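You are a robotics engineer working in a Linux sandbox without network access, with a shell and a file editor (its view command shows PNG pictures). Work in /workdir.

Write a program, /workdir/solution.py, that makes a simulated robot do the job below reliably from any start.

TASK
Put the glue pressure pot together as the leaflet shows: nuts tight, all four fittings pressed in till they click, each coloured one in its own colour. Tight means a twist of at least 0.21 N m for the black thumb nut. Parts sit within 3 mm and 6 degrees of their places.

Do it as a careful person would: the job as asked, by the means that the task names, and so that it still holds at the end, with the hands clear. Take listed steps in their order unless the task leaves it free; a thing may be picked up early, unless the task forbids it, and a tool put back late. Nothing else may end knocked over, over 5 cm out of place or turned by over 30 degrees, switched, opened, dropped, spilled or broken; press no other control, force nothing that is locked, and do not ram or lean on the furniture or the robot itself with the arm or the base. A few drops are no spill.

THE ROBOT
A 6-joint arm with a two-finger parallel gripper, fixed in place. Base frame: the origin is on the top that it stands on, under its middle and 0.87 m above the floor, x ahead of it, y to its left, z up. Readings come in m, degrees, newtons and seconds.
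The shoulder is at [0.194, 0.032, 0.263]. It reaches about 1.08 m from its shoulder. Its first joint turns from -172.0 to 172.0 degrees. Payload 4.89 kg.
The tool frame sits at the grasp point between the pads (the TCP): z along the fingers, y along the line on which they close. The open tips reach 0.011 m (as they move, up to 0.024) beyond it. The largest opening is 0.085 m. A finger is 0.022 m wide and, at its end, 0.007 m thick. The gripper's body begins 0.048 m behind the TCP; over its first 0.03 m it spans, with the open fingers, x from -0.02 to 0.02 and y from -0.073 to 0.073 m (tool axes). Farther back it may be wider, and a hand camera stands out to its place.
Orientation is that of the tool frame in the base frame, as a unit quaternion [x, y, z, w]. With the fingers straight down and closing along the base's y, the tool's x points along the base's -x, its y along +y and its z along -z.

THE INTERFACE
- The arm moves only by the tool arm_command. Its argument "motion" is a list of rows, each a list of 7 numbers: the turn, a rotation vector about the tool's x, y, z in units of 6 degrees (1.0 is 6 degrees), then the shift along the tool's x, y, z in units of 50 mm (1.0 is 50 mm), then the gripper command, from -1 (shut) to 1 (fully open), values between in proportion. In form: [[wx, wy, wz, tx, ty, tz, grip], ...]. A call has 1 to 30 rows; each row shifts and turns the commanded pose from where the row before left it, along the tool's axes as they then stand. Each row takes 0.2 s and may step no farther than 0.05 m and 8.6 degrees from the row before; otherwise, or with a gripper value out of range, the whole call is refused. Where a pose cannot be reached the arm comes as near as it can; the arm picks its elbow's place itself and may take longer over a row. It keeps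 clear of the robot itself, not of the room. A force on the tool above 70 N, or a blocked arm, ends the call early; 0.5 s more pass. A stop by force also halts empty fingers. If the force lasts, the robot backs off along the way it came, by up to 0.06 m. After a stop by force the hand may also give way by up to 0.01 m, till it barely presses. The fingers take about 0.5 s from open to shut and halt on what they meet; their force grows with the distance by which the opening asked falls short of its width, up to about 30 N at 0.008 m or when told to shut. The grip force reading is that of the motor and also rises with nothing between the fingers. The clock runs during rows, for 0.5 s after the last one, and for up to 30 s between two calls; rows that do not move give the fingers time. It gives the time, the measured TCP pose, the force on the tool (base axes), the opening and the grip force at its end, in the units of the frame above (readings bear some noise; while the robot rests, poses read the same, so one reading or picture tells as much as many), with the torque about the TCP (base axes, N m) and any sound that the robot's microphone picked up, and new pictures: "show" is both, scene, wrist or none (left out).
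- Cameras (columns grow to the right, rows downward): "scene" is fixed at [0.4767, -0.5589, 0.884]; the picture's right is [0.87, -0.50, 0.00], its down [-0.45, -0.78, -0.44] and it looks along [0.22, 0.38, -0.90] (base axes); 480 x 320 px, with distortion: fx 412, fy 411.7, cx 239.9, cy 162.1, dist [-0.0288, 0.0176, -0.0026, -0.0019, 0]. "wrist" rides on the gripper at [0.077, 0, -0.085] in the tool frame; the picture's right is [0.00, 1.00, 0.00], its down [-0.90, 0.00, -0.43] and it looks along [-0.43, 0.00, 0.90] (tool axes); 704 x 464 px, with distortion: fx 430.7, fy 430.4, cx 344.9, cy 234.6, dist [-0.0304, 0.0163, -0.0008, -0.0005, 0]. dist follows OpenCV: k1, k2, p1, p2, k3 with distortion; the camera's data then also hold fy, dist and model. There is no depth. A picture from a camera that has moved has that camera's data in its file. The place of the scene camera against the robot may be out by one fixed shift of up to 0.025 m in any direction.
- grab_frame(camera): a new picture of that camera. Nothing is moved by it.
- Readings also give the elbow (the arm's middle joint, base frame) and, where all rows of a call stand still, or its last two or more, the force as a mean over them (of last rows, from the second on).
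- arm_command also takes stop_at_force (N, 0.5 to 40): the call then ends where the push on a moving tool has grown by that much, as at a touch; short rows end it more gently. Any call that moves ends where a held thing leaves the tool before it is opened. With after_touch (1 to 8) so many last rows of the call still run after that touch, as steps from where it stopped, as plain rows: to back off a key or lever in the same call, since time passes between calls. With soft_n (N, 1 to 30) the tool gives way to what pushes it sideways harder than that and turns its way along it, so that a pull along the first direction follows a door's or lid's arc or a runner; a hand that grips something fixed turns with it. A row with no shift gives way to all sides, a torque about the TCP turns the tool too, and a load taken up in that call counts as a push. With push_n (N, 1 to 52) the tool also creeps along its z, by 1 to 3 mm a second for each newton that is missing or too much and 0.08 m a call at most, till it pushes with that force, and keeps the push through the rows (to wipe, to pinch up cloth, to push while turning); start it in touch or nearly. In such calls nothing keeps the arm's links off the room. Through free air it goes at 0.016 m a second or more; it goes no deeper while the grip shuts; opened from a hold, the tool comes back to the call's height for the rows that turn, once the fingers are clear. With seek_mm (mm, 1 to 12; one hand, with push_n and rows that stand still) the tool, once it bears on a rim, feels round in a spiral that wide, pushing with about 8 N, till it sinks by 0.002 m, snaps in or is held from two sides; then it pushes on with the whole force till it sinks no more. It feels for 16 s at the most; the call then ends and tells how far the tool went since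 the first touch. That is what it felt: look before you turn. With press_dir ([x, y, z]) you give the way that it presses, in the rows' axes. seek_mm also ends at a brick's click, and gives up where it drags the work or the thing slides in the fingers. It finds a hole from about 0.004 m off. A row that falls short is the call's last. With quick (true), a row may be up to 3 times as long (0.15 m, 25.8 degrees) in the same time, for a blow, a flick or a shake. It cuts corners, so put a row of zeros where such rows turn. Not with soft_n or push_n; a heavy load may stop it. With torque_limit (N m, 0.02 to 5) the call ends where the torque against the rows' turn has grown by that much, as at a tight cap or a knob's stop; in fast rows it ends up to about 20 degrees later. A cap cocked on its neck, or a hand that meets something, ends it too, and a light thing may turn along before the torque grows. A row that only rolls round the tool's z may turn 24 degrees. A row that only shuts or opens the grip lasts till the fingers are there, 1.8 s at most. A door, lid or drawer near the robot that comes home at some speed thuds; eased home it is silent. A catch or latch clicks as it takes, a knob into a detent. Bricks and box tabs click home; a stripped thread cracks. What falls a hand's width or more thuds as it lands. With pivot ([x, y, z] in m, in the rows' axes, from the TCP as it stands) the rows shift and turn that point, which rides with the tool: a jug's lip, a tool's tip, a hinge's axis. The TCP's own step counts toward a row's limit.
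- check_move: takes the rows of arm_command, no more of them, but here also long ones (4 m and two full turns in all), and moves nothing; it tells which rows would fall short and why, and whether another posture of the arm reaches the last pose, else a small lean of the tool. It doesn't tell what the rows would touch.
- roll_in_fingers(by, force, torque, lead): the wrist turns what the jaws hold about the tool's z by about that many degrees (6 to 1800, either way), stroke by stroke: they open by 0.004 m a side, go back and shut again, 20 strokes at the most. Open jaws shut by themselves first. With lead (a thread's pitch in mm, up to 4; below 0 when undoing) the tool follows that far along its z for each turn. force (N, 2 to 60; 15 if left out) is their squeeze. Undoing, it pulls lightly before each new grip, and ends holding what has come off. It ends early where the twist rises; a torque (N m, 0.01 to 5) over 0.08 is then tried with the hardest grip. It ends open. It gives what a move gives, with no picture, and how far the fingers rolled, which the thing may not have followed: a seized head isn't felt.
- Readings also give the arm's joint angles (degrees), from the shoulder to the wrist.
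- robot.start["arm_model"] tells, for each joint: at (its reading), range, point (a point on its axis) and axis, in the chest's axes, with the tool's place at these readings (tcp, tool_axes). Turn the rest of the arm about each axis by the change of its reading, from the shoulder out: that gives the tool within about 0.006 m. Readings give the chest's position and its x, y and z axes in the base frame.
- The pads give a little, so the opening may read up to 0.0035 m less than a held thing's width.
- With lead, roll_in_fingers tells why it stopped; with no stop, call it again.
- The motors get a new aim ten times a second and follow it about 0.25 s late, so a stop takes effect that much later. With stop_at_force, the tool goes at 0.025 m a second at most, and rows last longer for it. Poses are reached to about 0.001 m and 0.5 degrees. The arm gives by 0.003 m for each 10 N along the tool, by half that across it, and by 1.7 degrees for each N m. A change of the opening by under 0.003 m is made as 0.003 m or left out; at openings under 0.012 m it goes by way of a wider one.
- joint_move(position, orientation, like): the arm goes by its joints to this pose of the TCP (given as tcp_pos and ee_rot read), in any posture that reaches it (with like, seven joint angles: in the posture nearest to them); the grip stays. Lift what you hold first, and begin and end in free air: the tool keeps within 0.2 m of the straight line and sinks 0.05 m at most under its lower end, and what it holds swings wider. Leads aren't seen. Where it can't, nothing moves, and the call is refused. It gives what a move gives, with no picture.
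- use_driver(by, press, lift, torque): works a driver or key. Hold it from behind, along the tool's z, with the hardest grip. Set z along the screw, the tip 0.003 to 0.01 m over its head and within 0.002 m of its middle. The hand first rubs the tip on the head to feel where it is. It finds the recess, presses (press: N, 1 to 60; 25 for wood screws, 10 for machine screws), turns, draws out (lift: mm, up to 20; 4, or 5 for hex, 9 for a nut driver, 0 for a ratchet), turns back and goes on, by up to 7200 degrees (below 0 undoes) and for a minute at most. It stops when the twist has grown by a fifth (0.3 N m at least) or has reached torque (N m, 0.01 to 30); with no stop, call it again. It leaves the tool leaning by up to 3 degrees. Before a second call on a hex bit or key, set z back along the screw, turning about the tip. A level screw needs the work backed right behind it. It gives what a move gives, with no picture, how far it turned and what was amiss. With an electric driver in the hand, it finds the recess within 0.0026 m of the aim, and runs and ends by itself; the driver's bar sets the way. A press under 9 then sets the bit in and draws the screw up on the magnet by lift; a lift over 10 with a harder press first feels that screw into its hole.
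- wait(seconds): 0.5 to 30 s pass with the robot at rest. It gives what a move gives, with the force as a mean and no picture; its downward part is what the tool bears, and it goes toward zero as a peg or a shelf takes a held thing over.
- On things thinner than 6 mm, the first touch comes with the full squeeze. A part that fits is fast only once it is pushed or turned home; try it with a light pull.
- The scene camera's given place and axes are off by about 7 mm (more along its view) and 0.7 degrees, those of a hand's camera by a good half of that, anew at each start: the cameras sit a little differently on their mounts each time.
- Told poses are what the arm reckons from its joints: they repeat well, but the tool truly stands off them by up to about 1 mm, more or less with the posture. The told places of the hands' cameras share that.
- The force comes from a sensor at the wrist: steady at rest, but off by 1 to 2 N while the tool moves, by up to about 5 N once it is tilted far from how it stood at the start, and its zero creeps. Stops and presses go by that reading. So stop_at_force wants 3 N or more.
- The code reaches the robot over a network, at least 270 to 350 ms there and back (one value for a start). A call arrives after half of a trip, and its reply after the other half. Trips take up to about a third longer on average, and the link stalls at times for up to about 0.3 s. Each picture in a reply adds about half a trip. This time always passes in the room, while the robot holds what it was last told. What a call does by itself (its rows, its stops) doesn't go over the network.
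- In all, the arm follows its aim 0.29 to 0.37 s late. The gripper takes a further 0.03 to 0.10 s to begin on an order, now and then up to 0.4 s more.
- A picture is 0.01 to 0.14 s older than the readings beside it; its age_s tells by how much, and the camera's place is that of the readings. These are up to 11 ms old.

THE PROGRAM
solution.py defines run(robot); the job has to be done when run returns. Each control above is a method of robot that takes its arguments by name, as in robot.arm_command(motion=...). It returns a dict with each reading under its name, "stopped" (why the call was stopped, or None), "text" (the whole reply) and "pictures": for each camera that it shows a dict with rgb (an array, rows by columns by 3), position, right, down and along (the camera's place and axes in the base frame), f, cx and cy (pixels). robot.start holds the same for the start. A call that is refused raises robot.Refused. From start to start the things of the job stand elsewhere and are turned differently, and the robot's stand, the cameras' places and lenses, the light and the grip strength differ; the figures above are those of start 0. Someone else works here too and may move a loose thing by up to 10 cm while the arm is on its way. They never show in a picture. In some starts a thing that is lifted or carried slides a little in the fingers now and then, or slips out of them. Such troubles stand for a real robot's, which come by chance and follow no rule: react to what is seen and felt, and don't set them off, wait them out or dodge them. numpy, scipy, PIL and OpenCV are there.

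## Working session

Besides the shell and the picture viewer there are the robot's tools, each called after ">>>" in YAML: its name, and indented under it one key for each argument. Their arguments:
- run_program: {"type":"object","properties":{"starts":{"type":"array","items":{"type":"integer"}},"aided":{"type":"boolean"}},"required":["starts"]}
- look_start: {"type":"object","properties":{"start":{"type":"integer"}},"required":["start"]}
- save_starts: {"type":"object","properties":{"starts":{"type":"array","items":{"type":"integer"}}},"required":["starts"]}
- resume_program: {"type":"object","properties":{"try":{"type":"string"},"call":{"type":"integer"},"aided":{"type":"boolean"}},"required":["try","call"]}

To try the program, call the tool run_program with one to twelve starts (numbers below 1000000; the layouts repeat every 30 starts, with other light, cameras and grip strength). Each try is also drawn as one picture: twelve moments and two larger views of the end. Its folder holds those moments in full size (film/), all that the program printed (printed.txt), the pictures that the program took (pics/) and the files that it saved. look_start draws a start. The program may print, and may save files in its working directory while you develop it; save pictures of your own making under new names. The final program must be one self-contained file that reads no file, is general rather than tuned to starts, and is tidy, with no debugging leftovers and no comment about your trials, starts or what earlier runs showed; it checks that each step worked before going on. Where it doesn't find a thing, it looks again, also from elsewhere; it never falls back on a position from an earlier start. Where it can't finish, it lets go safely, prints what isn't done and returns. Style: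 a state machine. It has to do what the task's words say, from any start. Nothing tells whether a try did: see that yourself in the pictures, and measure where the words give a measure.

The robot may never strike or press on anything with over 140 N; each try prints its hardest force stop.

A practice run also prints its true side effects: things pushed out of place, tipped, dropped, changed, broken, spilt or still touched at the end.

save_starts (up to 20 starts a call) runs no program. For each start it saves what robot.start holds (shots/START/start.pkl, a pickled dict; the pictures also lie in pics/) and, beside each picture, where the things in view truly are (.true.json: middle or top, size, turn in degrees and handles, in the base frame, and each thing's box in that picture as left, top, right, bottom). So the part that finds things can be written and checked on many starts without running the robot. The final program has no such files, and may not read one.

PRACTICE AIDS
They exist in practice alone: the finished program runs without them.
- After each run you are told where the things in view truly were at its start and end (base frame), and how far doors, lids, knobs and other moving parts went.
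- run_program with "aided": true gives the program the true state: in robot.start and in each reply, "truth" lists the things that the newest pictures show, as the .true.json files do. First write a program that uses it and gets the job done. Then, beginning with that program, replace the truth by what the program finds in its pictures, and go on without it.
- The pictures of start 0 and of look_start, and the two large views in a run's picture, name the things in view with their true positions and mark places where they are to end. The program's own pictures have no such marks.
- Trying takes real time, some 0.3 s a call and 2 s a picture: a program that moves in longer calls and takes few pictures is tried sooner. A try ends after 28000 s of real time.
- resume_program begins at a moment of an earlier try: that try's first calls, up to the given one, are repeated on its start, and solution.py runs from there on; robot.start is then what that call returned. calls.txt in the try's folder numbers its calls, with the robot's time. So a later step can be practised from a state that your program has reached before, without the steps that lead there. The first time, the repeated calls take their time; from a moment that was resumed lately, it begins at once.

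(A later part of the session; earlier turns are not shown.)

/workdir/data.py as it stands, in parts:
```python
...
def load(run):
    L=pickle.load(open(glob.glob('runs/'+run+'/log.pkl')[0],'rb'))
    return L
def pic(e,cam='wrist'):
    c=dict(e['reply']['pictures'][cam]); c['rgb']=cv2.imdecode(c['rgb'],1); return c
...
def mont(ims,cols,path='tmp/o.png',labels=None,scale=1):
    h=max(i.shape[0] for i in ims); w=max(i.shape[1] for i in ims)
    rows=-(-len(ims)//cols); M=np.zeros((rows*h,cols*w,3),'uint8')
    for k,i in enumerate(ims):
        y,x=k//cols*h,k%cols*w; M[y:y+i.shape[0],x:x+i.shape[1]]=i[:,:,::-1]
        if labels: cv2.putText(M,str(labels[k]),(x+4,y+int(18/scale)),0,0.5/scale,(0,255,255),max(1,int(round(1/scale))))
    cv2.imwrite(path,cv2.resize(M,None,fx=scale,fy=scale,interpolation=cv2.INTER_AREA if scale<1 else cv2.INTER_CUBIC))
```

```bash
cd /workdir && cat src/aided.py && cat data.py vis.py
```

```text
# name: truth name, height, radius, width, open, hold, tip, bbox offset
P = dict(
 strainer=('strainer',76,18,36,50,70,64),
 gasket=('gasket',8,63.5,8.3,20,5,2.5),
 lid=('pot lid',30,13,26,38,22,14),
 washer=('washer',8,11,22,36,5,2),
 nut=('nut',17,15,30,44,11,6),
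 riser=('riser',107,12,21,36,80,74),
 blue=('blue',59,13,26,40,47,37),
 gauge=('gauge',43,20,40,54,33,23),
 red=('red safety',47,10,18,32,33,21))
CAM=np.array([0.0767,0,-0.0845]); AL=np.array([-0.4303,0,0.9027])
SKIP=('t:','tcp_pos','ee_rot','wrist_','gripper_w','grasp_f','joint angles','elbow','joints allow','chest','mean force')
LOG=[]
def run(robot):
    a=Arm(robot); kin=a.kin
    world={}
    def upd(r):
        for x in r.get('truth',[]):
            key=x['name']
            if 'washer' in key or 'nut' in key: continue
            world[key]=x
    def rep(tag,name=None):
        r=a.reply; upd(r)
        txt=' / '.join(l[:70] for l in r['text'].split('\n') if not l.startswith(SKIP))
        t=[x for x in r.get('truth',[]) if name and P[name][0] in x['name']]
        t=sorted(t,key=lambda x:np.linalg.norm(np.array(x['centre'])-a.at))[:1]
        print('%-14s t%.0f'%(tag,r['t']),'err',((a.at-a.pos)/MM).round(1),'F',r['wrist_force'],'w',r['gripper_width'],r['grasp_force'],txt,
              *[('| %s yaw %s tilt %s inhand %s'%(x['centre'],x['yaw'],x['tilt'],(a.at_rot.T@(x['centre']-a.at)/MM).round(0))) for x in t])
        if r.get('pictures'):
            LOG.append(dict(tag=tag,name=name,reply=r)); 
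        return t[0] if t else None
    def get(s): return [x for k,x in world.items() if k==s or (s in k and 'leaflet' not in k and s!='pressure pot')][0]
    def look(target,yaw,dist,lean=0.0,tag='look',name=None,level=0.1):
        for dy in (0,20,-20,40,-40):
          for dl in (0,10,20,30,40):
            R=hand(yaw+dy,lean+dl); p=np.array(target)-R@(AL*dist+CAM)
            if kin.solve(p,R) is not None:
                a.travel(p,R,min(level,max(p[2],a.pos[2])),'wrist'); return rep(tag,name)
        print('no view',tag)
    upd(robot.start)
    try:
        job(a,kin,world,rep,get,look,robot)
    finally:
        for e in LOG:
            e['reply']={k:v for k,v in e['reply'].items()}
            for c in e['reply']['pictures'].values(): c['rgb']=cv2.imencode('.png',c['rgb'])[1]
        pickle.dump(LOG,open('log.pkl','wb'))
def job(a,kin,world,rep,get,look,robot):
    pot=get('pressure pot'); PY=pot['yaw']; POT=np.array(pot['centre'])+heading(PY-90)*0.0095; POT[2]=0
    a.width=0.085
    look(POT+[0,0,-0.06],-20,0.42,-15,'surveypot')
    look(np.array([0.89,-0.41,-0.11]),-35,0.36,-10,'surveyfit')
    look(np.array([0.54,-0.03,-0.12]),-10,0.40,-20,'surveylid')
    lid=get('pot lid'); L=np.array(lid['centre'])+heading(lid['yaw']-90)*0.012
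    for yaw,d,lean in ((-10,0.19,-20),(-130,0.2,0),(-50,0.24,10),(40,0.2,0),(130,0.2,-10)):
        look(L,yaw,d,lean,'cal',level=0.0)
    look(POT+[0,0,-0.04],PY+90,0.25,5,'potlabel',level=0.12)
    look(POT+[0,0,-0.02],-20,0.2,-20,'pot',level=0.06)
    look(POT+[0,0,-0.02],-130,0.2,-10,'pot',level=0.06)
    on=lambda r,ang,z: POT+heading(PY+ang)*r*MM+UP*z*MM
    fixed=[[0,0,-1,9,-0.122]]+[[*on(76,g,0)[:2],-1,0.004,0.0074] for g in (90,210,330)]+[[*POT[:2],0.05,0.0545,-0.02],[*POT[:2],0.05,0.064,-0.025]]
    boards={k:get(P[k][0]) for k in ('strainer','riser','blue','gauge','red')}
    cols={k:[*x['centre'][:2],-1,P[k][2]*MM,x['foot_top_z'][1]] for k,x in boards.items()}
    fixed+=[[*x['centre'][:2],-1,0.016,-0.092 if k=='riser' else -0.106] for k,x in boards.items() if k!='strainer']
    steps=[('strainer',on(0,0,-116),-20),('gasket',on(0,0,-25),-20),('lid',on(0,0,-17),7.4)]+[('washer',on(76,g,-9),7.4) for g in (90,210,330)]+[('nut',on(76,g,6.3),7.4) for g in (90,210,330)]+[('tight',0,0),('riser',on(0,0,-58),13),('blue',on(40,150,-15),-3),('gauge',on(40,270,-15),-3),('red',on(40,30,-15),-3)]
    LB=np.array([0.54,-0.04,-0.12]); level=0.05
    for name,goal,entry in steps:
        if name!='tight':
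            pot=get('pressure pot'); new=np.array(pot['centre'])+heading(pot['yaw']-90)*0.0095; new[2]=0
            goal=new+about_z(pot['yaw']-PY)@(goal-POT)
        if name=='tight':
            for torque in ():
                for g in (90,210,330):
                    a.width=0.044
                    a.travel(on(76,g,-1+6)+UP*tip(0.03),hand(-20),0.06)
                    a.read(robot.roll_in_fingers(by=600,force=20,torque=torque,lead=1.25)); a.adopt(); rep('tight%.2f'%torque)
            look(POT,-20,0.22,-10,'tightened','lid',level=0.08)
            continue
        _,H,RAD,W,OPEN,HOLD,TIP=P[name]; W*=MM; OPEN*=MM
        for attempt in range(3):
            a.width=OPEN
            if name in('washer','nut'):
                look(LB,-20,0.33,-15,'find',level=level)
                c=[x for x in a.reply['truth'] if P[name][0] in x['name'] and x['centre'][2]<-0.05]
                if not c: print('none'); break
                x=c[0]
            else: x=get(P[name][0])
            cen=np.array(x['centre'])
            y=look(cen+UP*H*MM/2,kin.bearing(cen),0.28 if name in('gasket','lid') else 0.21,-5,'near',name,level=level)
            x=y or x
            if x['tilt']>10: print('LYING',x); break
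            base=np.array(x['centre'])-UP*H*MM/2; base[2]=x['foot_top_z'][0]
            if name=='lid': base+=heading(x['yaw']-90)*0.012
            if name=='gasket' and np.linalg.norm(base[:2]-[0.06,0])>0.975:
                bear=kin.bearing(base); R=hand(bear+90,16,bear); pos=base-heading(bear)*0.056-R[:,2]*0.024
                pos=pos+UP*(base[2]+0.001-(pos+hand_points(0.02)@R.T)[:,2].min())
                a.travel(pos+UP*0.015,R,level); a.feel(-UP*0.015,5); a.feel(-heading(bear)*(np.linalg.norm(base[:2]-[0.06,0])-0.955),5,step=0.005); rep('drag')
                a.run(a.rows(a.pos+heading(bear)*0.002)+a.rows(a.pos+UP*0.03))
                x=look(base-heading(bear)*0.05,bear,0.28,-5,'near',name,level=0.0)
                base=np.array(x['centre'])-UP*H*MM/2; base[2]=x['foot_top_z'][0]
            obst=np.array(fixed+[c for k,c in cols.items() if k!=name])
            best=None; bear=kin.bearing(base)
            cands=[]
            for lean in range(0,41,4):
                for dy in range(-180,180,15):
                    if name=='gasket':
                        if lean>20: continue
                        R=hand(bear+dy,lean,bear); pt=base+heading(bear+dy+90)*0.0593
                        cost=lean*0.5+2*abs(math.degrees(math.asin(R[2,1])))+abs(wrap(dy-90))*0.02
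                    else:
                        yaw=bear+dy
                        if name=='lid': yaw=x['yaw']+90+dy
                        if name=='riser':
                            if dy%60: continue
                            yaw=x['yaw']+30+dy
                        R=hand(yaw,lean); pt=base; cost=lean+abs(dy)*0.03
                    pos=pt+UP*HOLD*MM+R[:,2]*((HOLD-TIP)*MM-tip(W))
                    cands.append((cost,pos,R))
            def clear(pos,R,w,obst): return clearance(pos+hand_points(w)@R.T,obst)
            for cost,pos,R in sorted(cands,key=lambda c:c[0]):
                if name=='gasket': pos=pos+UP*max(0,-0.121-(pos+hand_points(OPEN)@R.T)[:,2].min())
                if clear(pos,R,OPEN,obst[1:])<0.003 or kin.solve(pos,R) is None: continue
                per={'lid':360,'gauge':360,'riser':60,'red':60}.get(name,15)
                opts=[]
                for sp in np.arange(0,360,per)+PY-x['yaw']:
                    Z=about_z(sp); p2=goal+Z@(pos-base); R2=Z@R; q=kin.solve(p2,R2)
                    if q is None: continue
                    if name=='nut' and q[5]>math.radians(-110): continue
                    c=clear(p2+UP*(0.004 if name=='gasket' else 0),R2,W+0.008,obst[(1 if name!='gasket' else 1):(4 if name=='gasket' else None)])
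                    opts.append((-min(c,0.008)/MM+abs(wrap(sp))*0.005,c,p2,R2))
                if opts and min(opts,key=lambda o:o[0])[1]>0.002: best=(pos,R,*min(opts,key=lambda o:o[0])[1:]); break
            if best is None: print('no plan',name); break
            pos,R,c,p2,R2=best
            print('PLAN',name,'yaw %.0f lean %.0f'%(split(R)[0],np.degrees(np.linalg.norm(split(R)[1]))),'-> yaw %.0f clear %.1f'%(split(R2)[0],c/MM))
            a.travel(pos+UP*((H-TIP)*MM+0.012),R,min(level,a.pos[2]),'wrist'); y=rep('pre',name)
            if y is None or np.linalg.norm(np.array(y['centre'])-x['centre'])>0.003: print('MOVED'); continue
            a.feel(pos-a.pos,6,step=0.005); rep('at')
            a.grip(0,'wrist'); y=rep('grip',name)
            if a.reply['gripper_width']<W-0.005: print('EMPTY'); a.grip(OPEN); continue
            hover=p2+UP*(entry*MM-goal[2]+0.008)
            if name=='strainer': hover=p2+UP*0.104
            a.run(a.rows(a.pos+UP*(0.04 if name=='riser' else 0.025),step=0.015),'wrist'); rep('lift',name)
            lv=max(level-0.024+(pos-base)[2],hover[2]) if name!='gasket' else 0.06
            a.travel(hover,R2,lv,'wrist'); y=rep('hover',name)
            if a.reply['gripper_width']<W-0.005 or a.reply['stopped']:
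                print('LOST'); a.grip(OPEN); a.run(a.rest(8),'both'); rep('lost',name); continue
            if y is not None:
                d=np.array(y['centre'])-(goal+hover-p2+UP*H*MM/2+(heading(PY+90)*0.012 if name=='lid' else 0))
                if np.linalg.norm(d)>0.0022 or y['tilt']>2: 
                    print('SLID',(d/MM).round(1),y['tilt']); a.run(a.rows(a.pos-d)); p2=p2-d
            a.feel(p2-UP*0.004-a.pos,4,step=0.004); rep('down %.1f'%((a.at[2]-p2[2])/MM))
            if a.at[2]-p2[2]>0.004 and name!='gasket':
                a.run(a.rest(3),push_n=8,seek_mm=4,press_dir=[float(v) for v in a.rot.T@-UP]); a.adopt(); rep('SEEK %.1f'%((a.at[2]-p2[2])/MM))
                if a.at[2]-p2[2]>0.002: a.feel(UP*(p2[2]-0.004-a.pos[2]),6,step=0.004); rep('down %.1f'%((a.at[2]-p2[2])/MM))
            if name in('riser','blue','gauge','red'):
                a.feel(-UP*0.02,30,step=0.001); rep('press %.1f'%((a.at[2]-p2[2])/MM))
            if name=='nut':
                a.run([[0,0,20/6,0,0,0,-1]]*13,push_n=5,torque_limit=0.15,soft_n=2); a.adopt(); rep('start %.1f'%((a.at[2]-p2[2])/MM))
                a.feel(UP*0.003,4,step=0.001); rep('pull %.1f'%((a.at[2]-p2[2])/MM))
                pass
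            a.grip(W+0.008,'wrist'); rep('open',name)
            cols.pop(name,None)
            top=goal[2]+H*MM
            if name=='lid': fixed+=[[*POT[:2],-1,0.013,0.013],[*POT[:2],-1,0.064,-0.009]]
            elif name not in('gasket','washer','strainer'): fixed.append([*goal[:2],-1,RAD*MM,top])
            level=max(level,top+0.04)
            a.run(a.rows(np.r_[a.pos[:2],max(level,a.pos[2]+0.03)],step=0.02))
            look(goal+UP*H*MM if name!='strainer' else POT-UP*0.03,-20,0.24,-10,'check',name,level=level)
            break
    a.run(a.rest(),'both'); rep('end'); print(' \n'*1500)
import pickle,glob,cv2,numpy as np
def load(run):
    L=pickle.load(open(glob.glob('runs/'+run+'/log.pkl')[0],'rb'))
    return L
def pic(e,cam='wrist'):
    c=dict(e['reply']['pictures'][cam]); c['rgb']=cv2.imdecode(c['rgb'],1); return c
RUNS=['013_start1']+['014_start%d'%i for i in range(2,10)]
def mont(ims,cols,path='tmp/o.png',labels=None,scale=1):
    h=max(i.shape[0] for i in ims); w=max(i.shape[1] for i in ims)
    rows=-(-len(ims)//cols); M=np.zeros((rows*h,cols*w,3),'uint8')
    for k,i in enumerate(ims):
        y,x=k//cols*h,k%cols*w; M[y:y+i.shape[0],x:x+i.shape[1]]=i[:,:,::-1]
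        if labels: cv2.putText(M,str(labels[k]),(x+4,y+int(18/scale)),0,0.5/scale,(0,255,255),max(1,int(round(1/scale))))
    cv2.imwrite(path,cv2.resize(M,None,fx=scale,fy=scale,interpolation=cv2.INTER_AREA if scale<1 else cv2.INTER_CUBIC))
import json, cv2, numpy as np
from scipy.spatial.transform import Rotation as Rot
from scipy.ndimage import map_coordinates
from scipy.optimize import least_squares
def load(path):
    d=json.load(open(path+'.json')); d['rgb']=cv2.imread(path+'.png')[:,:,::-1].copy(); return d
class View:
    def __init__(s,d,he=np.zeros(6)):
        s.d=d; s.rgb=d['rgb']; s.f=np.array([d['f'],d['fy']]); s.c=np.array([d['cx'],d['cy']]); s.k=np.array(d['dist'],float)
        s.R0=Rot.from_matrix(np.array([d['right'],d['down'],d['along']]).T).as_matrix(); s.p0=np.array(d['position'],float)
        s.img=cv2.GaussianBlur(s.rgb.astype(np.float32),(0,0),0.6)
        s.set(he)
    def set(s,he):
        s.R=s.R0@Rot.from_rotvec(he[3:]).as_matrix(); s.p=s.p0+s.R0@he[:3]
    def proj(s,P):
        q=(np.asarray(P)-s.p)@s.R
        x=q[...,0]/q[...,2]; y=q[...,1]/q[...,2]; r2=x*x+y*y; k1,k2,p1,p2,_=s.k
        g=1+k1*r2+k2*r2*r2
        return np.stack([x*g+2*p1*x*y+p2*(r2+2*x*x), y*g+p1*(r2+2*y*y)+2*p2*x*y],-1)*s.f+s.c
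    def ray(s,uv):
        K=np.array([[s.f[0],0,s.c[0]],[0,s.f[1],s.c[1]],[0,0,1]])
        n=cv2.undistortPoints(np.asarray(uv,float).reshape(-1,1,2),K,s.k).reshape(-1,2)
        return np.c_[n,np.ones(len(n))]@s.R.T
    def hit(s,uv,z):
        r=s.ray(uv); return s.p+r*((z-s.p[2])/r[:,2])[:,None]
    def ortho(s,c,half,res,z):
        g=np.arange(-half,half+res/2,res); X,Y=np.meshgrid(c[0]+g,c[1]-g)
        uv=s.proj(np.stack([X,Y,np.full_like(X,z)],-1)).astype(np.float32)
        return cv2.remap(s.rgb,uv[...,0],uv[...,1],cv2.INTER_CUBIC)
def circ(c,r,a):
    return np.asarray(c)+r*np.stack([np.cos(a),np.sin(a),0*a],-1)
def edges(v,c,r,a,w=3.0):
    P=v.proj(circ(c,r,a)); T=v.proj(circ(c,r,a+1e-3))-P; T/=np.linalg.norm(T,axis=1)[:,None]
    N=np.c_[T[:,1],-T[:,0]]; N*=np.sign(np.sum(N*(v.proj(circ(c,r*1.01,a))-P),1))[:,None]
    t=np.arange(-w-0.5,w+0.6,0.25)
    S=(P[:,None]+N[:,None]*t[None,:,None])
    pr=np.stack([map_coordinates(v.img[...,k],[S[...,1],S[...,0]],order=3,mode='nearest',prefilter=False) for k in range(3)],-1)
    g=np.linalg.norm(pr[:,2:]-pr[:,:-2],axis=-1)*2; tt=t[1:-1]
    i=np.argmax(g,1); ok=(i>0)&(i<len(tt)-1); i=np.clip(i,1,len(tt)-2); k=np.arange(len(a))
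    l,m,rr=g[k,i-1],g[k,i],g[k,i+1]
    off=tt[i]+0.25*0.5*(l-rr)/np.minimum(l-2*m+rr,-1e-6)
    H,W=v.rgb.shape[:2]
    ok&=(P[:,0]>4)&(P[:,0]<W-5)&(P[:,1]>4)&(P[:,1]<H-5)&(m>5)
    return P+N*off[:,None],N,m,ok
def draw(v,circles,sc=3,crop=None,gamma=0.7):
    im=cv2.resize((255*(v.rgb[:,:,::-1]/255.)**gamma).astype('uint8'),None,fx=sc,fy=sc,interpolation=cv2.INTER_CUBIC)
    for c,r in circles:
        P=(v.proj(circ(c,r,np.linspace(0,2*np.pi,int(max(24,r*2500)))))+0.5)*sc-0.5
        for p in P: 
            if np.all(np.abs(p)<1e4): cv2.circle(im,(int(round(p[0])),int(round(p[1]))),1,(0,255,0),-1)
    return im
```

```bash
cd /workdir && cat ba_lid.py; cat ev.sh last.sh show.py slides.py; ls runs; ls shots/0 shots/0/pics; python3 -c "
import data
L=data.load('013_start1')
for i,e in enumerate(L): print(i,e['tag'],e['name'],list(e['reply']['pictures']),end=' | ')
print()
e=L[0]['reply']; print({k:v for k,v in e.items() if k not in('pictures','truth','text')}); print({k:v for k,v in e['pictures']['wrist'].items() if k!='rgb'})
for t in L[1]['reply']['truth']: print(t)
"
```

```text
from vis import *
from mont import mont
ids=[('005',i) for i in (5,8,12,15,19,24,28,32,35)]+[('004',i) for i in (50,54,58)]
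Vs=[View(load('runs/%s_start0/pics/%03d_wrist'%k)) for k in ids]
def blob(v,kind):
    r,g,b=[v.img[...,k] for k in range(3)]
    s=(r-g*1.5)/(r+g+b+20) if kind=='r' else (b-r*1.1)/(r+g+b+20)*(b>g*1.1)
    m=(s>0.02).astype('uint8'); n,l,st,c=cv2.connectedComponentsWithStats(m)
    k=1+np.argmax(st[1:,4]); return c[k]
obs=[(blob(v,'r'),blob(v,'b')) for v in Vs]
def pol(c,r,a,z): return np.array([c[0]+r*np.cos(a),c[1]+r*np.sin(a),z])
def f0(x):
    o=[]
    for v,(a,b) in zip(Vs,obs):
        v.set(x[:6]); o+= [v.proj(pol(x[6:8],0.04,x[8]+np.radians(30),x[9]))-a, v.proj(pol(x[6:8],0.04,x[8]+np.radians(150),x[9]))-b]
    return np.concatenate(o)
s=least_squares(f0,[0]*6+[0.544,0.029,-np.pi/4,-0.109],x_scale=0.01,loss='soft_l1'); print(s.x.round(4),np.std(s.fun))
names=['R_plate','R_ear','r_ear','r_hole','R_port','r_port','r_portin','h_port','r_boss','r_bossin','h_boss']
g0=[0.062,0.074,0.012,0.0045,0.04,0.0108,0.0052,0.005,0.0125,0.005,0.022]
def model(x):
    c=x[6:8]; y=x[8]; z=x[9]; G=dict(zip(names,x[10:21])); M=[]
    A=np.linspace(0,2*np.pi,36,endpoint=False)
    for k in range(3):
        e=y+np.radians(90+120*k); p=y+np.radians(30+120*k)
        M.append((pol(c,0,0,z),G['R_plate'],p+np.linspace(-.7,.7,24),'far'))
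        M.append((pol(c,G['R_ear'],e,z),G['r_ear'],e+np.linspace(-1.2,1.2,12),'far'))
        M.append((pol(c,G['R_ear'],e,z),G['r_hole'],A,'all'))
        M.append((pol(c,G['R_port'],p,z+G['h_port']),G['r_port'],A,'far'))
        M.append((pol(c,G['R_port'],p,z+G['h_port']),G['r_portin'],A,'all'))
    M.append((pol(c,0,0,z+G['h_boss']),G['r_boss'],A,'all'))
    M.append((pol(c,0,0,z+G['h_boss']),G['r_bossin'],A,'all'))
    return M
x=np.r_[s.x[:9],s.x[9]-0.004,g0,np.zeros(3*len(Vs))]
def setv(x,i):
    Vs[i].set(x[:6]); Vs[i].p=Vs[i].p+x[21+3*i:24+3*i]
for w in (4,3,2,1.5,1.5):
    E=[]
    for i,v in enumerate(Vs):
        setv(x,i)
        for j,(c,r,a,mode) in enumerate(model(x)):
            P,N,m,ok=edges(v,c,r,a,w)
            if mode=='far':
                d=circ(c,r,a)-v.p; ok&=(np.cos(a)*d[:,0]+np.sin(a)*d[:,1])>-0.01
            E.append((i,j,ok,P[ok],N[ok]))
    def f(x):
        M=model(x); o=[]
        for i in range(len(Vs)): setv(x,i)
        for i,j,ok,P,N in E:
            c,r,a,_=M[j]; o.append(np.sum((Vs[i].proj(circ(c,r,a[ok]))-P)*N,1))
        return np.r_[np.concatenate(o),x[21:]/0.001]
    s=least_squares(f,x,x_scale=0.001,loss='soft_l1',f_scale=0.3,max_nfev=8); x=s.x
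    print(w,'he',(x[:3]*1e3).round(2),np.degrees(x[3:6]).round(3),'pose',x[6:8].round(4),np.degrees(x[8]).round(2),x[9].round(4),'mad',np.median(np.abs(s.fun)).round(3))
print(dict(zip(names,(x[10:21]*1e3).round(2).tolist()))); print((x[21:].reshape(-1,3)*1e3).round(2))
np.save('tmp/he0.npy',x[:6])
mont([draw(Vs[i],[(c,r) for c,r,_,_ in model(x)],3)[100:1100,500:1600] for i in (0,7)],2,'tmp/o.png',scale=0.9)
# usage: ev.sh run part
awk -v p="$2" '/^PLAN/{on=($2==p)} on' runs/$1/printed.txt | grep -vE "^(near|find|at|check|pre|t:|tcp_pos|ee_rot|wrist_|gripper_w|grasp_f|joint|elbow|chest|mean|\[\{| *$)" | sed 's/stopped in row \([0-9]*\): the force on the tool changed by as much as was aske/stop\1/; s/the tool went since the first touch:/went/' | cut -c1-${3:-190}
D=$(ls -d runs/* | tail -1); echo $D; cat $D/printed.txt | cut -c1-${1:-400}; ls $D/pics | grep png | tr '\n' ' '; tail -1 $D/calls.txt
import sys,glob
from mont import *
D=sorted(glob.glob('runs/*'))[-1] if sys.argv[1]=='-' else glob.glob('runs/'+sys.argv[1]+'*')[0]
cols=int(sys.argv[2]); sc=float(sys.argv[3]); ids=sys.argv[4:]
fs=sorted(glob.glob(D+'/pics/*.png'))[2:] if not ids else [D+'/pics/%03d_%s.png'%(int(i.rstrip('s')),'scene' if i.endswith('s') else 'wrist') for i in ids]
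g=lambda im: (255*(im/255.)**0.7).astype('uint8')
def rd(f):
    im=g(cv2.imread(f)); return cv2.resize(im,(704,464),interpolation=cv2.INTER_CUBIC) if 'scene' in f else im
mont([rd(f) for f in fs],cols,'tmp/o.png',scale=sc,labels=[f.split('/')[-1][:-4] for f in fs])
import sys,glob,re,numpy as np
for d in sorted(glob.glob('runs/'+sys.argv[1]+'*'),key=lambda s:int(s.split('start')[1])):
    out=[]; name=None; g=None
    for l in open(d+'/printed.txt'):
        if l.startswith('PLAN'): name=l.split()[1]
        m=re.search(r'w ([\d.]+) .*\| (\[.*?\]) yaw (\S+) tilt (\d+) inhand \[(.*)\]',l)
        if m:
            v=np.array([float(x) for x in m.group(5).split()]); 
            if l.startswith('grip'): g=v; gt=int(m.group(4))
            if l.startswith(('lift','hover')) and float(m.group(1))>0.003 and (np.abs(v-g).max()>=2 or abs(int(m.group(4))-gt)>=3): out.append('%s %s slid %s tilt %s'%(name,l[:5],v-g,m.group(4)))
            if l.startswith('lost'): out.append('%s lies %s tilt %s'%(name,m.group(2),m.group(4)))
        if 'left the tool' in l and l.startswith(('lift','hover')): out.append('%s SLIP in %s %s'%(name,l[:5],re.search(r'row \d+',l).group(0)))
        if l.startswith('TRAVEL'): out.append(l[:90].strip())
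        if l.startswith(('MOVED','EMPTY','no plan','Traceback')): out.append('%s %s'%(name,l.strip()))
        if l.startswith('LYING'): out.append(re.sub(r"'size.*?\], |'foot.*|'name': |'centre': ","",l.strip()))
    print(d[5:],'; '.join(out))
002_start1
004_start0
005_start0
006_start0
007_start0
008_start0
009_start0
010_start0
011_start0
012_start1
013_start1
014_start2
014_start3
014_start4
014_start5
014_start6
014_start7
014_start8
014_start9
015_start10
015_start11
015_start12
015_start13
015_start14
015_start15
015_start16
015_start17
015_start18
015_start19
015_start20
015_start21
shots/0:
pics
start.pkl

shots/0/pics:
000_scene.json
000_scene.png
000_scene.true.json
000_wrist.json
000_wrist.png
000_wrist.true.json
0 surveypot None ['wrist'] | 1 surveyfit None ['wrist'] | 2 surveylid None ['wrist'] | 3 cal None ['wrist'] | 4 cal None ['wrist'] | 5 cal None ['wrist'] | 6 cal None ['wrist'] | 7 cal None ['wrist'] | 8 potlabel None ['wrist'] | 9 pot None ['wrist'] | 10 pot None ['wrist'] | 11 near strainer ['wrist'] | 12 pre strainer ['wrist'] | 13 grip strainer ['wrist'] | 14 lift strainer ['wrist'] | 15 hover strainer ['wrist'] | 16 open strainer ['wrist'] | 17 check strainer ['wrist'] | 18 near gasket ['wrist'] | 19 pre gasket ['wrist'] | 20 grip gasket ['wrist'] | 21 lift gasket ['wrist'] | 22 hover gasket ['wrist'] | 23 open gasket ['wrist'] | 24 check gasket ['wrist'] | 25 near lid ['wrist'] | 26 pre lid ['wrist'] | 27 grip lid ['wrist'] | 28 lift lid ['wrist'] | 29 hover lid ['wrist'] | 30 open lid ['wrist'] | 31 check lid ['wrist'] | 32 find None ['wrist'] | 33 near washer ['wrist'] | 34 pre washer ['wrist'] | 35 grip washer ['wrist'] | 36 lift washer ['wrist'] | 37 hover washer ['wrist'] | 38 open washer ['wrist'] | 39 check washer ['wrist'] | 40 find None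 ['wrist'] | 41 near washer ['wrist'] | 42 pre washer ['wrist'] | 43 grip washer ['wrist'] | 44 lift washer ['wrist'] | 45 hover washer ['wrist'] | 46 open washer ['wrist'] | 47 check washer ['wrist'] | 48 find None ['wrist'] | 49 near washer ['wrist'] | 50 pre washer ['wrist'] | 51 grip washer ['wrist'] | 52 lift washer ['wrist'] | 53 hover washer ['wrist'] | 54 open washer ['wrist'] | 55 check washer ['wrist'] | 56 find None ['wrist'] | 57 near nut ['wrist'] | 58 pre nut ['wrist'] | 59 grip nut ['wrist'] | 60 lift nut ['wrist'] | 61 hover nut ['wrist'] | 62 open nut ['wrist'] | 63 check nut ['wrist'] | 64 find None ['wrist'] | 65 near nut ['wrist'] | 66 pre nut ['wrist'] | 67 grip nut ['wrist'] | 68 lift nut ['wrist'] | 69 hover nut ['wrist'] | 70 open nut ['wrist'] | 71 check nut ['wrist'] | 72 find None ['wrist'] | 73 near nut ['wrist'] | 74 pre nut ['wrist'] | 75 grip nut ['wrist'] | 76 lift nut ['wrist'] | 77 hover nut ['wrist'] | 78 open nut ['wrist'] | 79 check nut ['wrist'] | 80 tightened lid ['wrist'] | 81 near riser ['wrist'] | 82 pre riser ['wrist'] | 83 grip riser ['wrist'] | 84 lift riser ['wrist'] | 85 hover riser ['wrist'] | 86 open riser ['wrist'] | 87 check riser ['wrist'] | 88 near blue ['wrist'] | 89 pre blue ['wrist'] | 90 grip blue ['wrist'] | 91 lift blue ['wrist'] | 92 hover blue ['wrist'] | 93 open blue ['wrist'] | 94 check blue ['wrist'] | 95 near gauge ['wrist'] | 96 pre gauge ['wrist'] | 97 grip gauge ['wrist'] | 98 lift gauge ['wrist'] | 99 hover gauge ['wrist'] | 100 open gauge ['wrist'] | 101 check gauge ['wrist'] | 102 near red ['wrist'] | 103 pre red ['wrist'] | 104 grip red ['wrist'] | 105 lift red ['wrist'] | 106 hover red ['wrist'] | 107 open red ['wrist'] | 108 check red ['wrist'] | 109 end None ['scene', 'wrist'] | 
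{'stopped': None, 't': 3.8, 'tcp_pos': [0.7026, -0.1969, 0.2514], 'ee_rot': [0.171, 0.977, 0.023, -0.128], 'wrist_force': [1.1, -0.9, -0.8], 'mean force': [1.17, -0.83, -0.21], 'wrist_torque': [0.13, 0.2, 0.0], 'gripper_width': 0.0851, 'grasp_force': 0.0, 'joint angles': [-27.8, 35.3, 0.0, 69.4, 89.9, 92.0, -7.7], 'elbow': [0.2801, -0.1081, 0.6102], "joints allow a turn about the tool's z of": [180.0, -160.0], 'chest position': [-0.0002, -0.0, 0.2631], 'chest axes': [[1.0, -0.0001, 0.0], [0.0001, 1.0, 0.0], [0.0, 0.0, 1.0]]}
{'position': array([ 0.6529, -0.179 ,  0.3525]), 'right': array([0.3406, 0.9402, 0.0023]), 'down': array([ 0.9242, -0.3353,  0.1831]), 'along': array([ 0.1729, -0.0603, -0.9831]), 'f': 430.7, 'cx': 344.9, 'cy': 234.6, 'fy': 430.4, 'dist': array([-0.0304,  0.0163, -0.0008, -0.0005,  0.    ]), 'model': 'radial', 'age_s': 0.111}
{'name': 'pressure pot', 'centre': [0.73, -0.197, -0.061], 'size': [0.157, 0.158, 0.137], 'yaw': -30.0, 'tilt': 0, 'foot_top_z': [-0.13, 0.007]}
{'name': 'glue strainer', 'centre': [0.854, -0.348, -0.084], 'size': [0.036, 0.036, 0.076], 'yaw': -45.0, 'tilt': 0, 'foot_top_z': [-0.122, -0.046]}
{'name': 'lid gasket', 'centre': [0.981, -0.412, -0.118], 'size': [0.127, 0.127, 0.008], 'yaw': -45.0, 'tilt': 0, 'foot_top_z': [-0.122, -0.114]}
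{'name': 'pressure pot lid', 'centre': [0.55, 0.028, -0.107], 'size': [0.156, 0.152, 0.03], 'yaw': -43.0, 'tilt': 0, 'foot_top_z': [-0.122, -0.092]}
{'name': 'thick washer', 'centre': [0.595, -0.119, -0.118], 'size': [0.022, 0.022, 0.008], 'yaw': -43.0, 'tilt': 0, 'foot_top_z': [-0.122, -0.114]}
{'name': 'thick washer', 'centre': [0.637, -0.074, -0.118], 'size': [0.022, 0.022, 0.008], 'yaw': -43.0, 'tilt': 0, 'foot_top_z': [-0.122, -0.114]}
{'name': 'thick washer', 'centre': [0.679, -0.028, -0.118], 'size': [0.022, 0.022, 0.008], 'yaw': -43.0, 'tilt': 0, 'foot_top_z': [-0.122, -0.114]}
{'name': 'black thumb nut', 'centre': [0.413, -0.038, -0.113], 'size': [0.03, 0.03, 0.017], 'yaw': -43.0, 'tilt': 0, 'foot_top_z': [-0.122, -0.105]}
{'name': 'black thumb nut', 'centre': [0.463, -0.085, -0.113], 'size': [0.03, 0.03, 0.017], 'yaw': -43.0, 'tilt': 0, 'foot_top_z': [-0.122, -0.105]}
{'name': 'black thumb nut', 'centre': [0.512, -0.131, -0.113], 'size': [0.03, 0.03, 0.017], 'yaw': -43.0, 'tilt': 0, 'foot_top_z': [-0.122, -0.105]}
{'name': 'blue air regulator', 'centre': [0.798, -0.412, -0.089], 'size': [0.026, 0.026, 0.059], 'yaw': -45.0, 'tilt': 0, 'foot_top_z': [-0.119, -0.06]}
{'name': 'black pressure gauge', 'centre': [0.858, -0.472, -0.097], 'size': [0.04, 0.04, 0.043], 'yaw': -45.0, 'tilt': 0, 'foot_top_z': [-0.119, -0.076]}
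{'name': 'red safety valve', 'centre': [0.918, -0.532, -0.095], 'size': [0.018, 0.02, 0.047], 'yaw': -45.0, 'tilt': 0, 'foot_top_z': [-0.119, -0.072]}
{'name': 'brass riser pipe', 'centre': [0.914, -0.288, -0.068], 'size': [0.021, 0.024, 0.107], 'yaw': -45.0, 'tilt': 0, 'foot_top_z': [-0.122, -0.015]}
{'name': 'fittings board', 'centre': [0.918, -0.412, -0.111], 'size': [0.25, 0.26, 0.038], 'yaw': -45.0, 'tilt': 0, 'foot_top_z': [-0.13, -0.092]}
{'name': 'yellow cloth', 'centre': [1.156, -0.299, -0.114], 'corners': [[1.225, -0.393, -0.129], [1.237, -0.329, -0.125], [1.102, -0.206, -0.105], [1.07, -0.239, -0.109]], 'top_z': -0.074, 'own_corners': [[1.128, -0.333, -0.111], [1.225, -0.393, -0.129], [1.09, -0.297, -0.119], [1.131, -0.224, -0.125]], 'lies_open': 0.23}
```

View /workdir/start0/pics/000_scene.png

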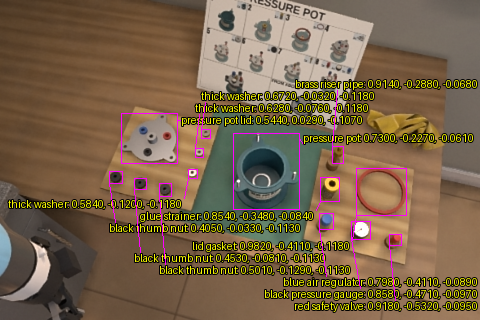

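```bash
cd /workdir && python3 -c "
import data,numpy as np
L=data.load('013_start1')
g=lambda im:(255*(im/255.)**0.75).astype('uint8')
ids=[0,1,2,3,8,9,11,12,15,17,18,22]
data.mont([g(data.pic(L[i])['rgb']) for i in ids],3,'tmp/a.png',labels=['%d %s %s'%(i,L[i]['tag'],L[i]['name']) for i in ids],scale=0.75)
ids=[24,29,31,33,34,37,39,58,61,63,85,109]
data.mont([g(data.pic(L[i])['rgb']) for i in ids],3,'tmp/b.png',labels=['%d %s %s'%(i,L[i]['tag'],L[i]['name']) for i in ids],scale=0.75)
ids=[81,82,88,89,92,95,96,99,102,103,106,108]
data.mont([g(data.pic(L[i])['rgb']) for i in ids],3,'tmp/c.png',labels=['%d %s %s'%(i,L[i]['tag'],L[i]['name']) for i in ids],scale=0.75)
"
```

```text
(no output)
```

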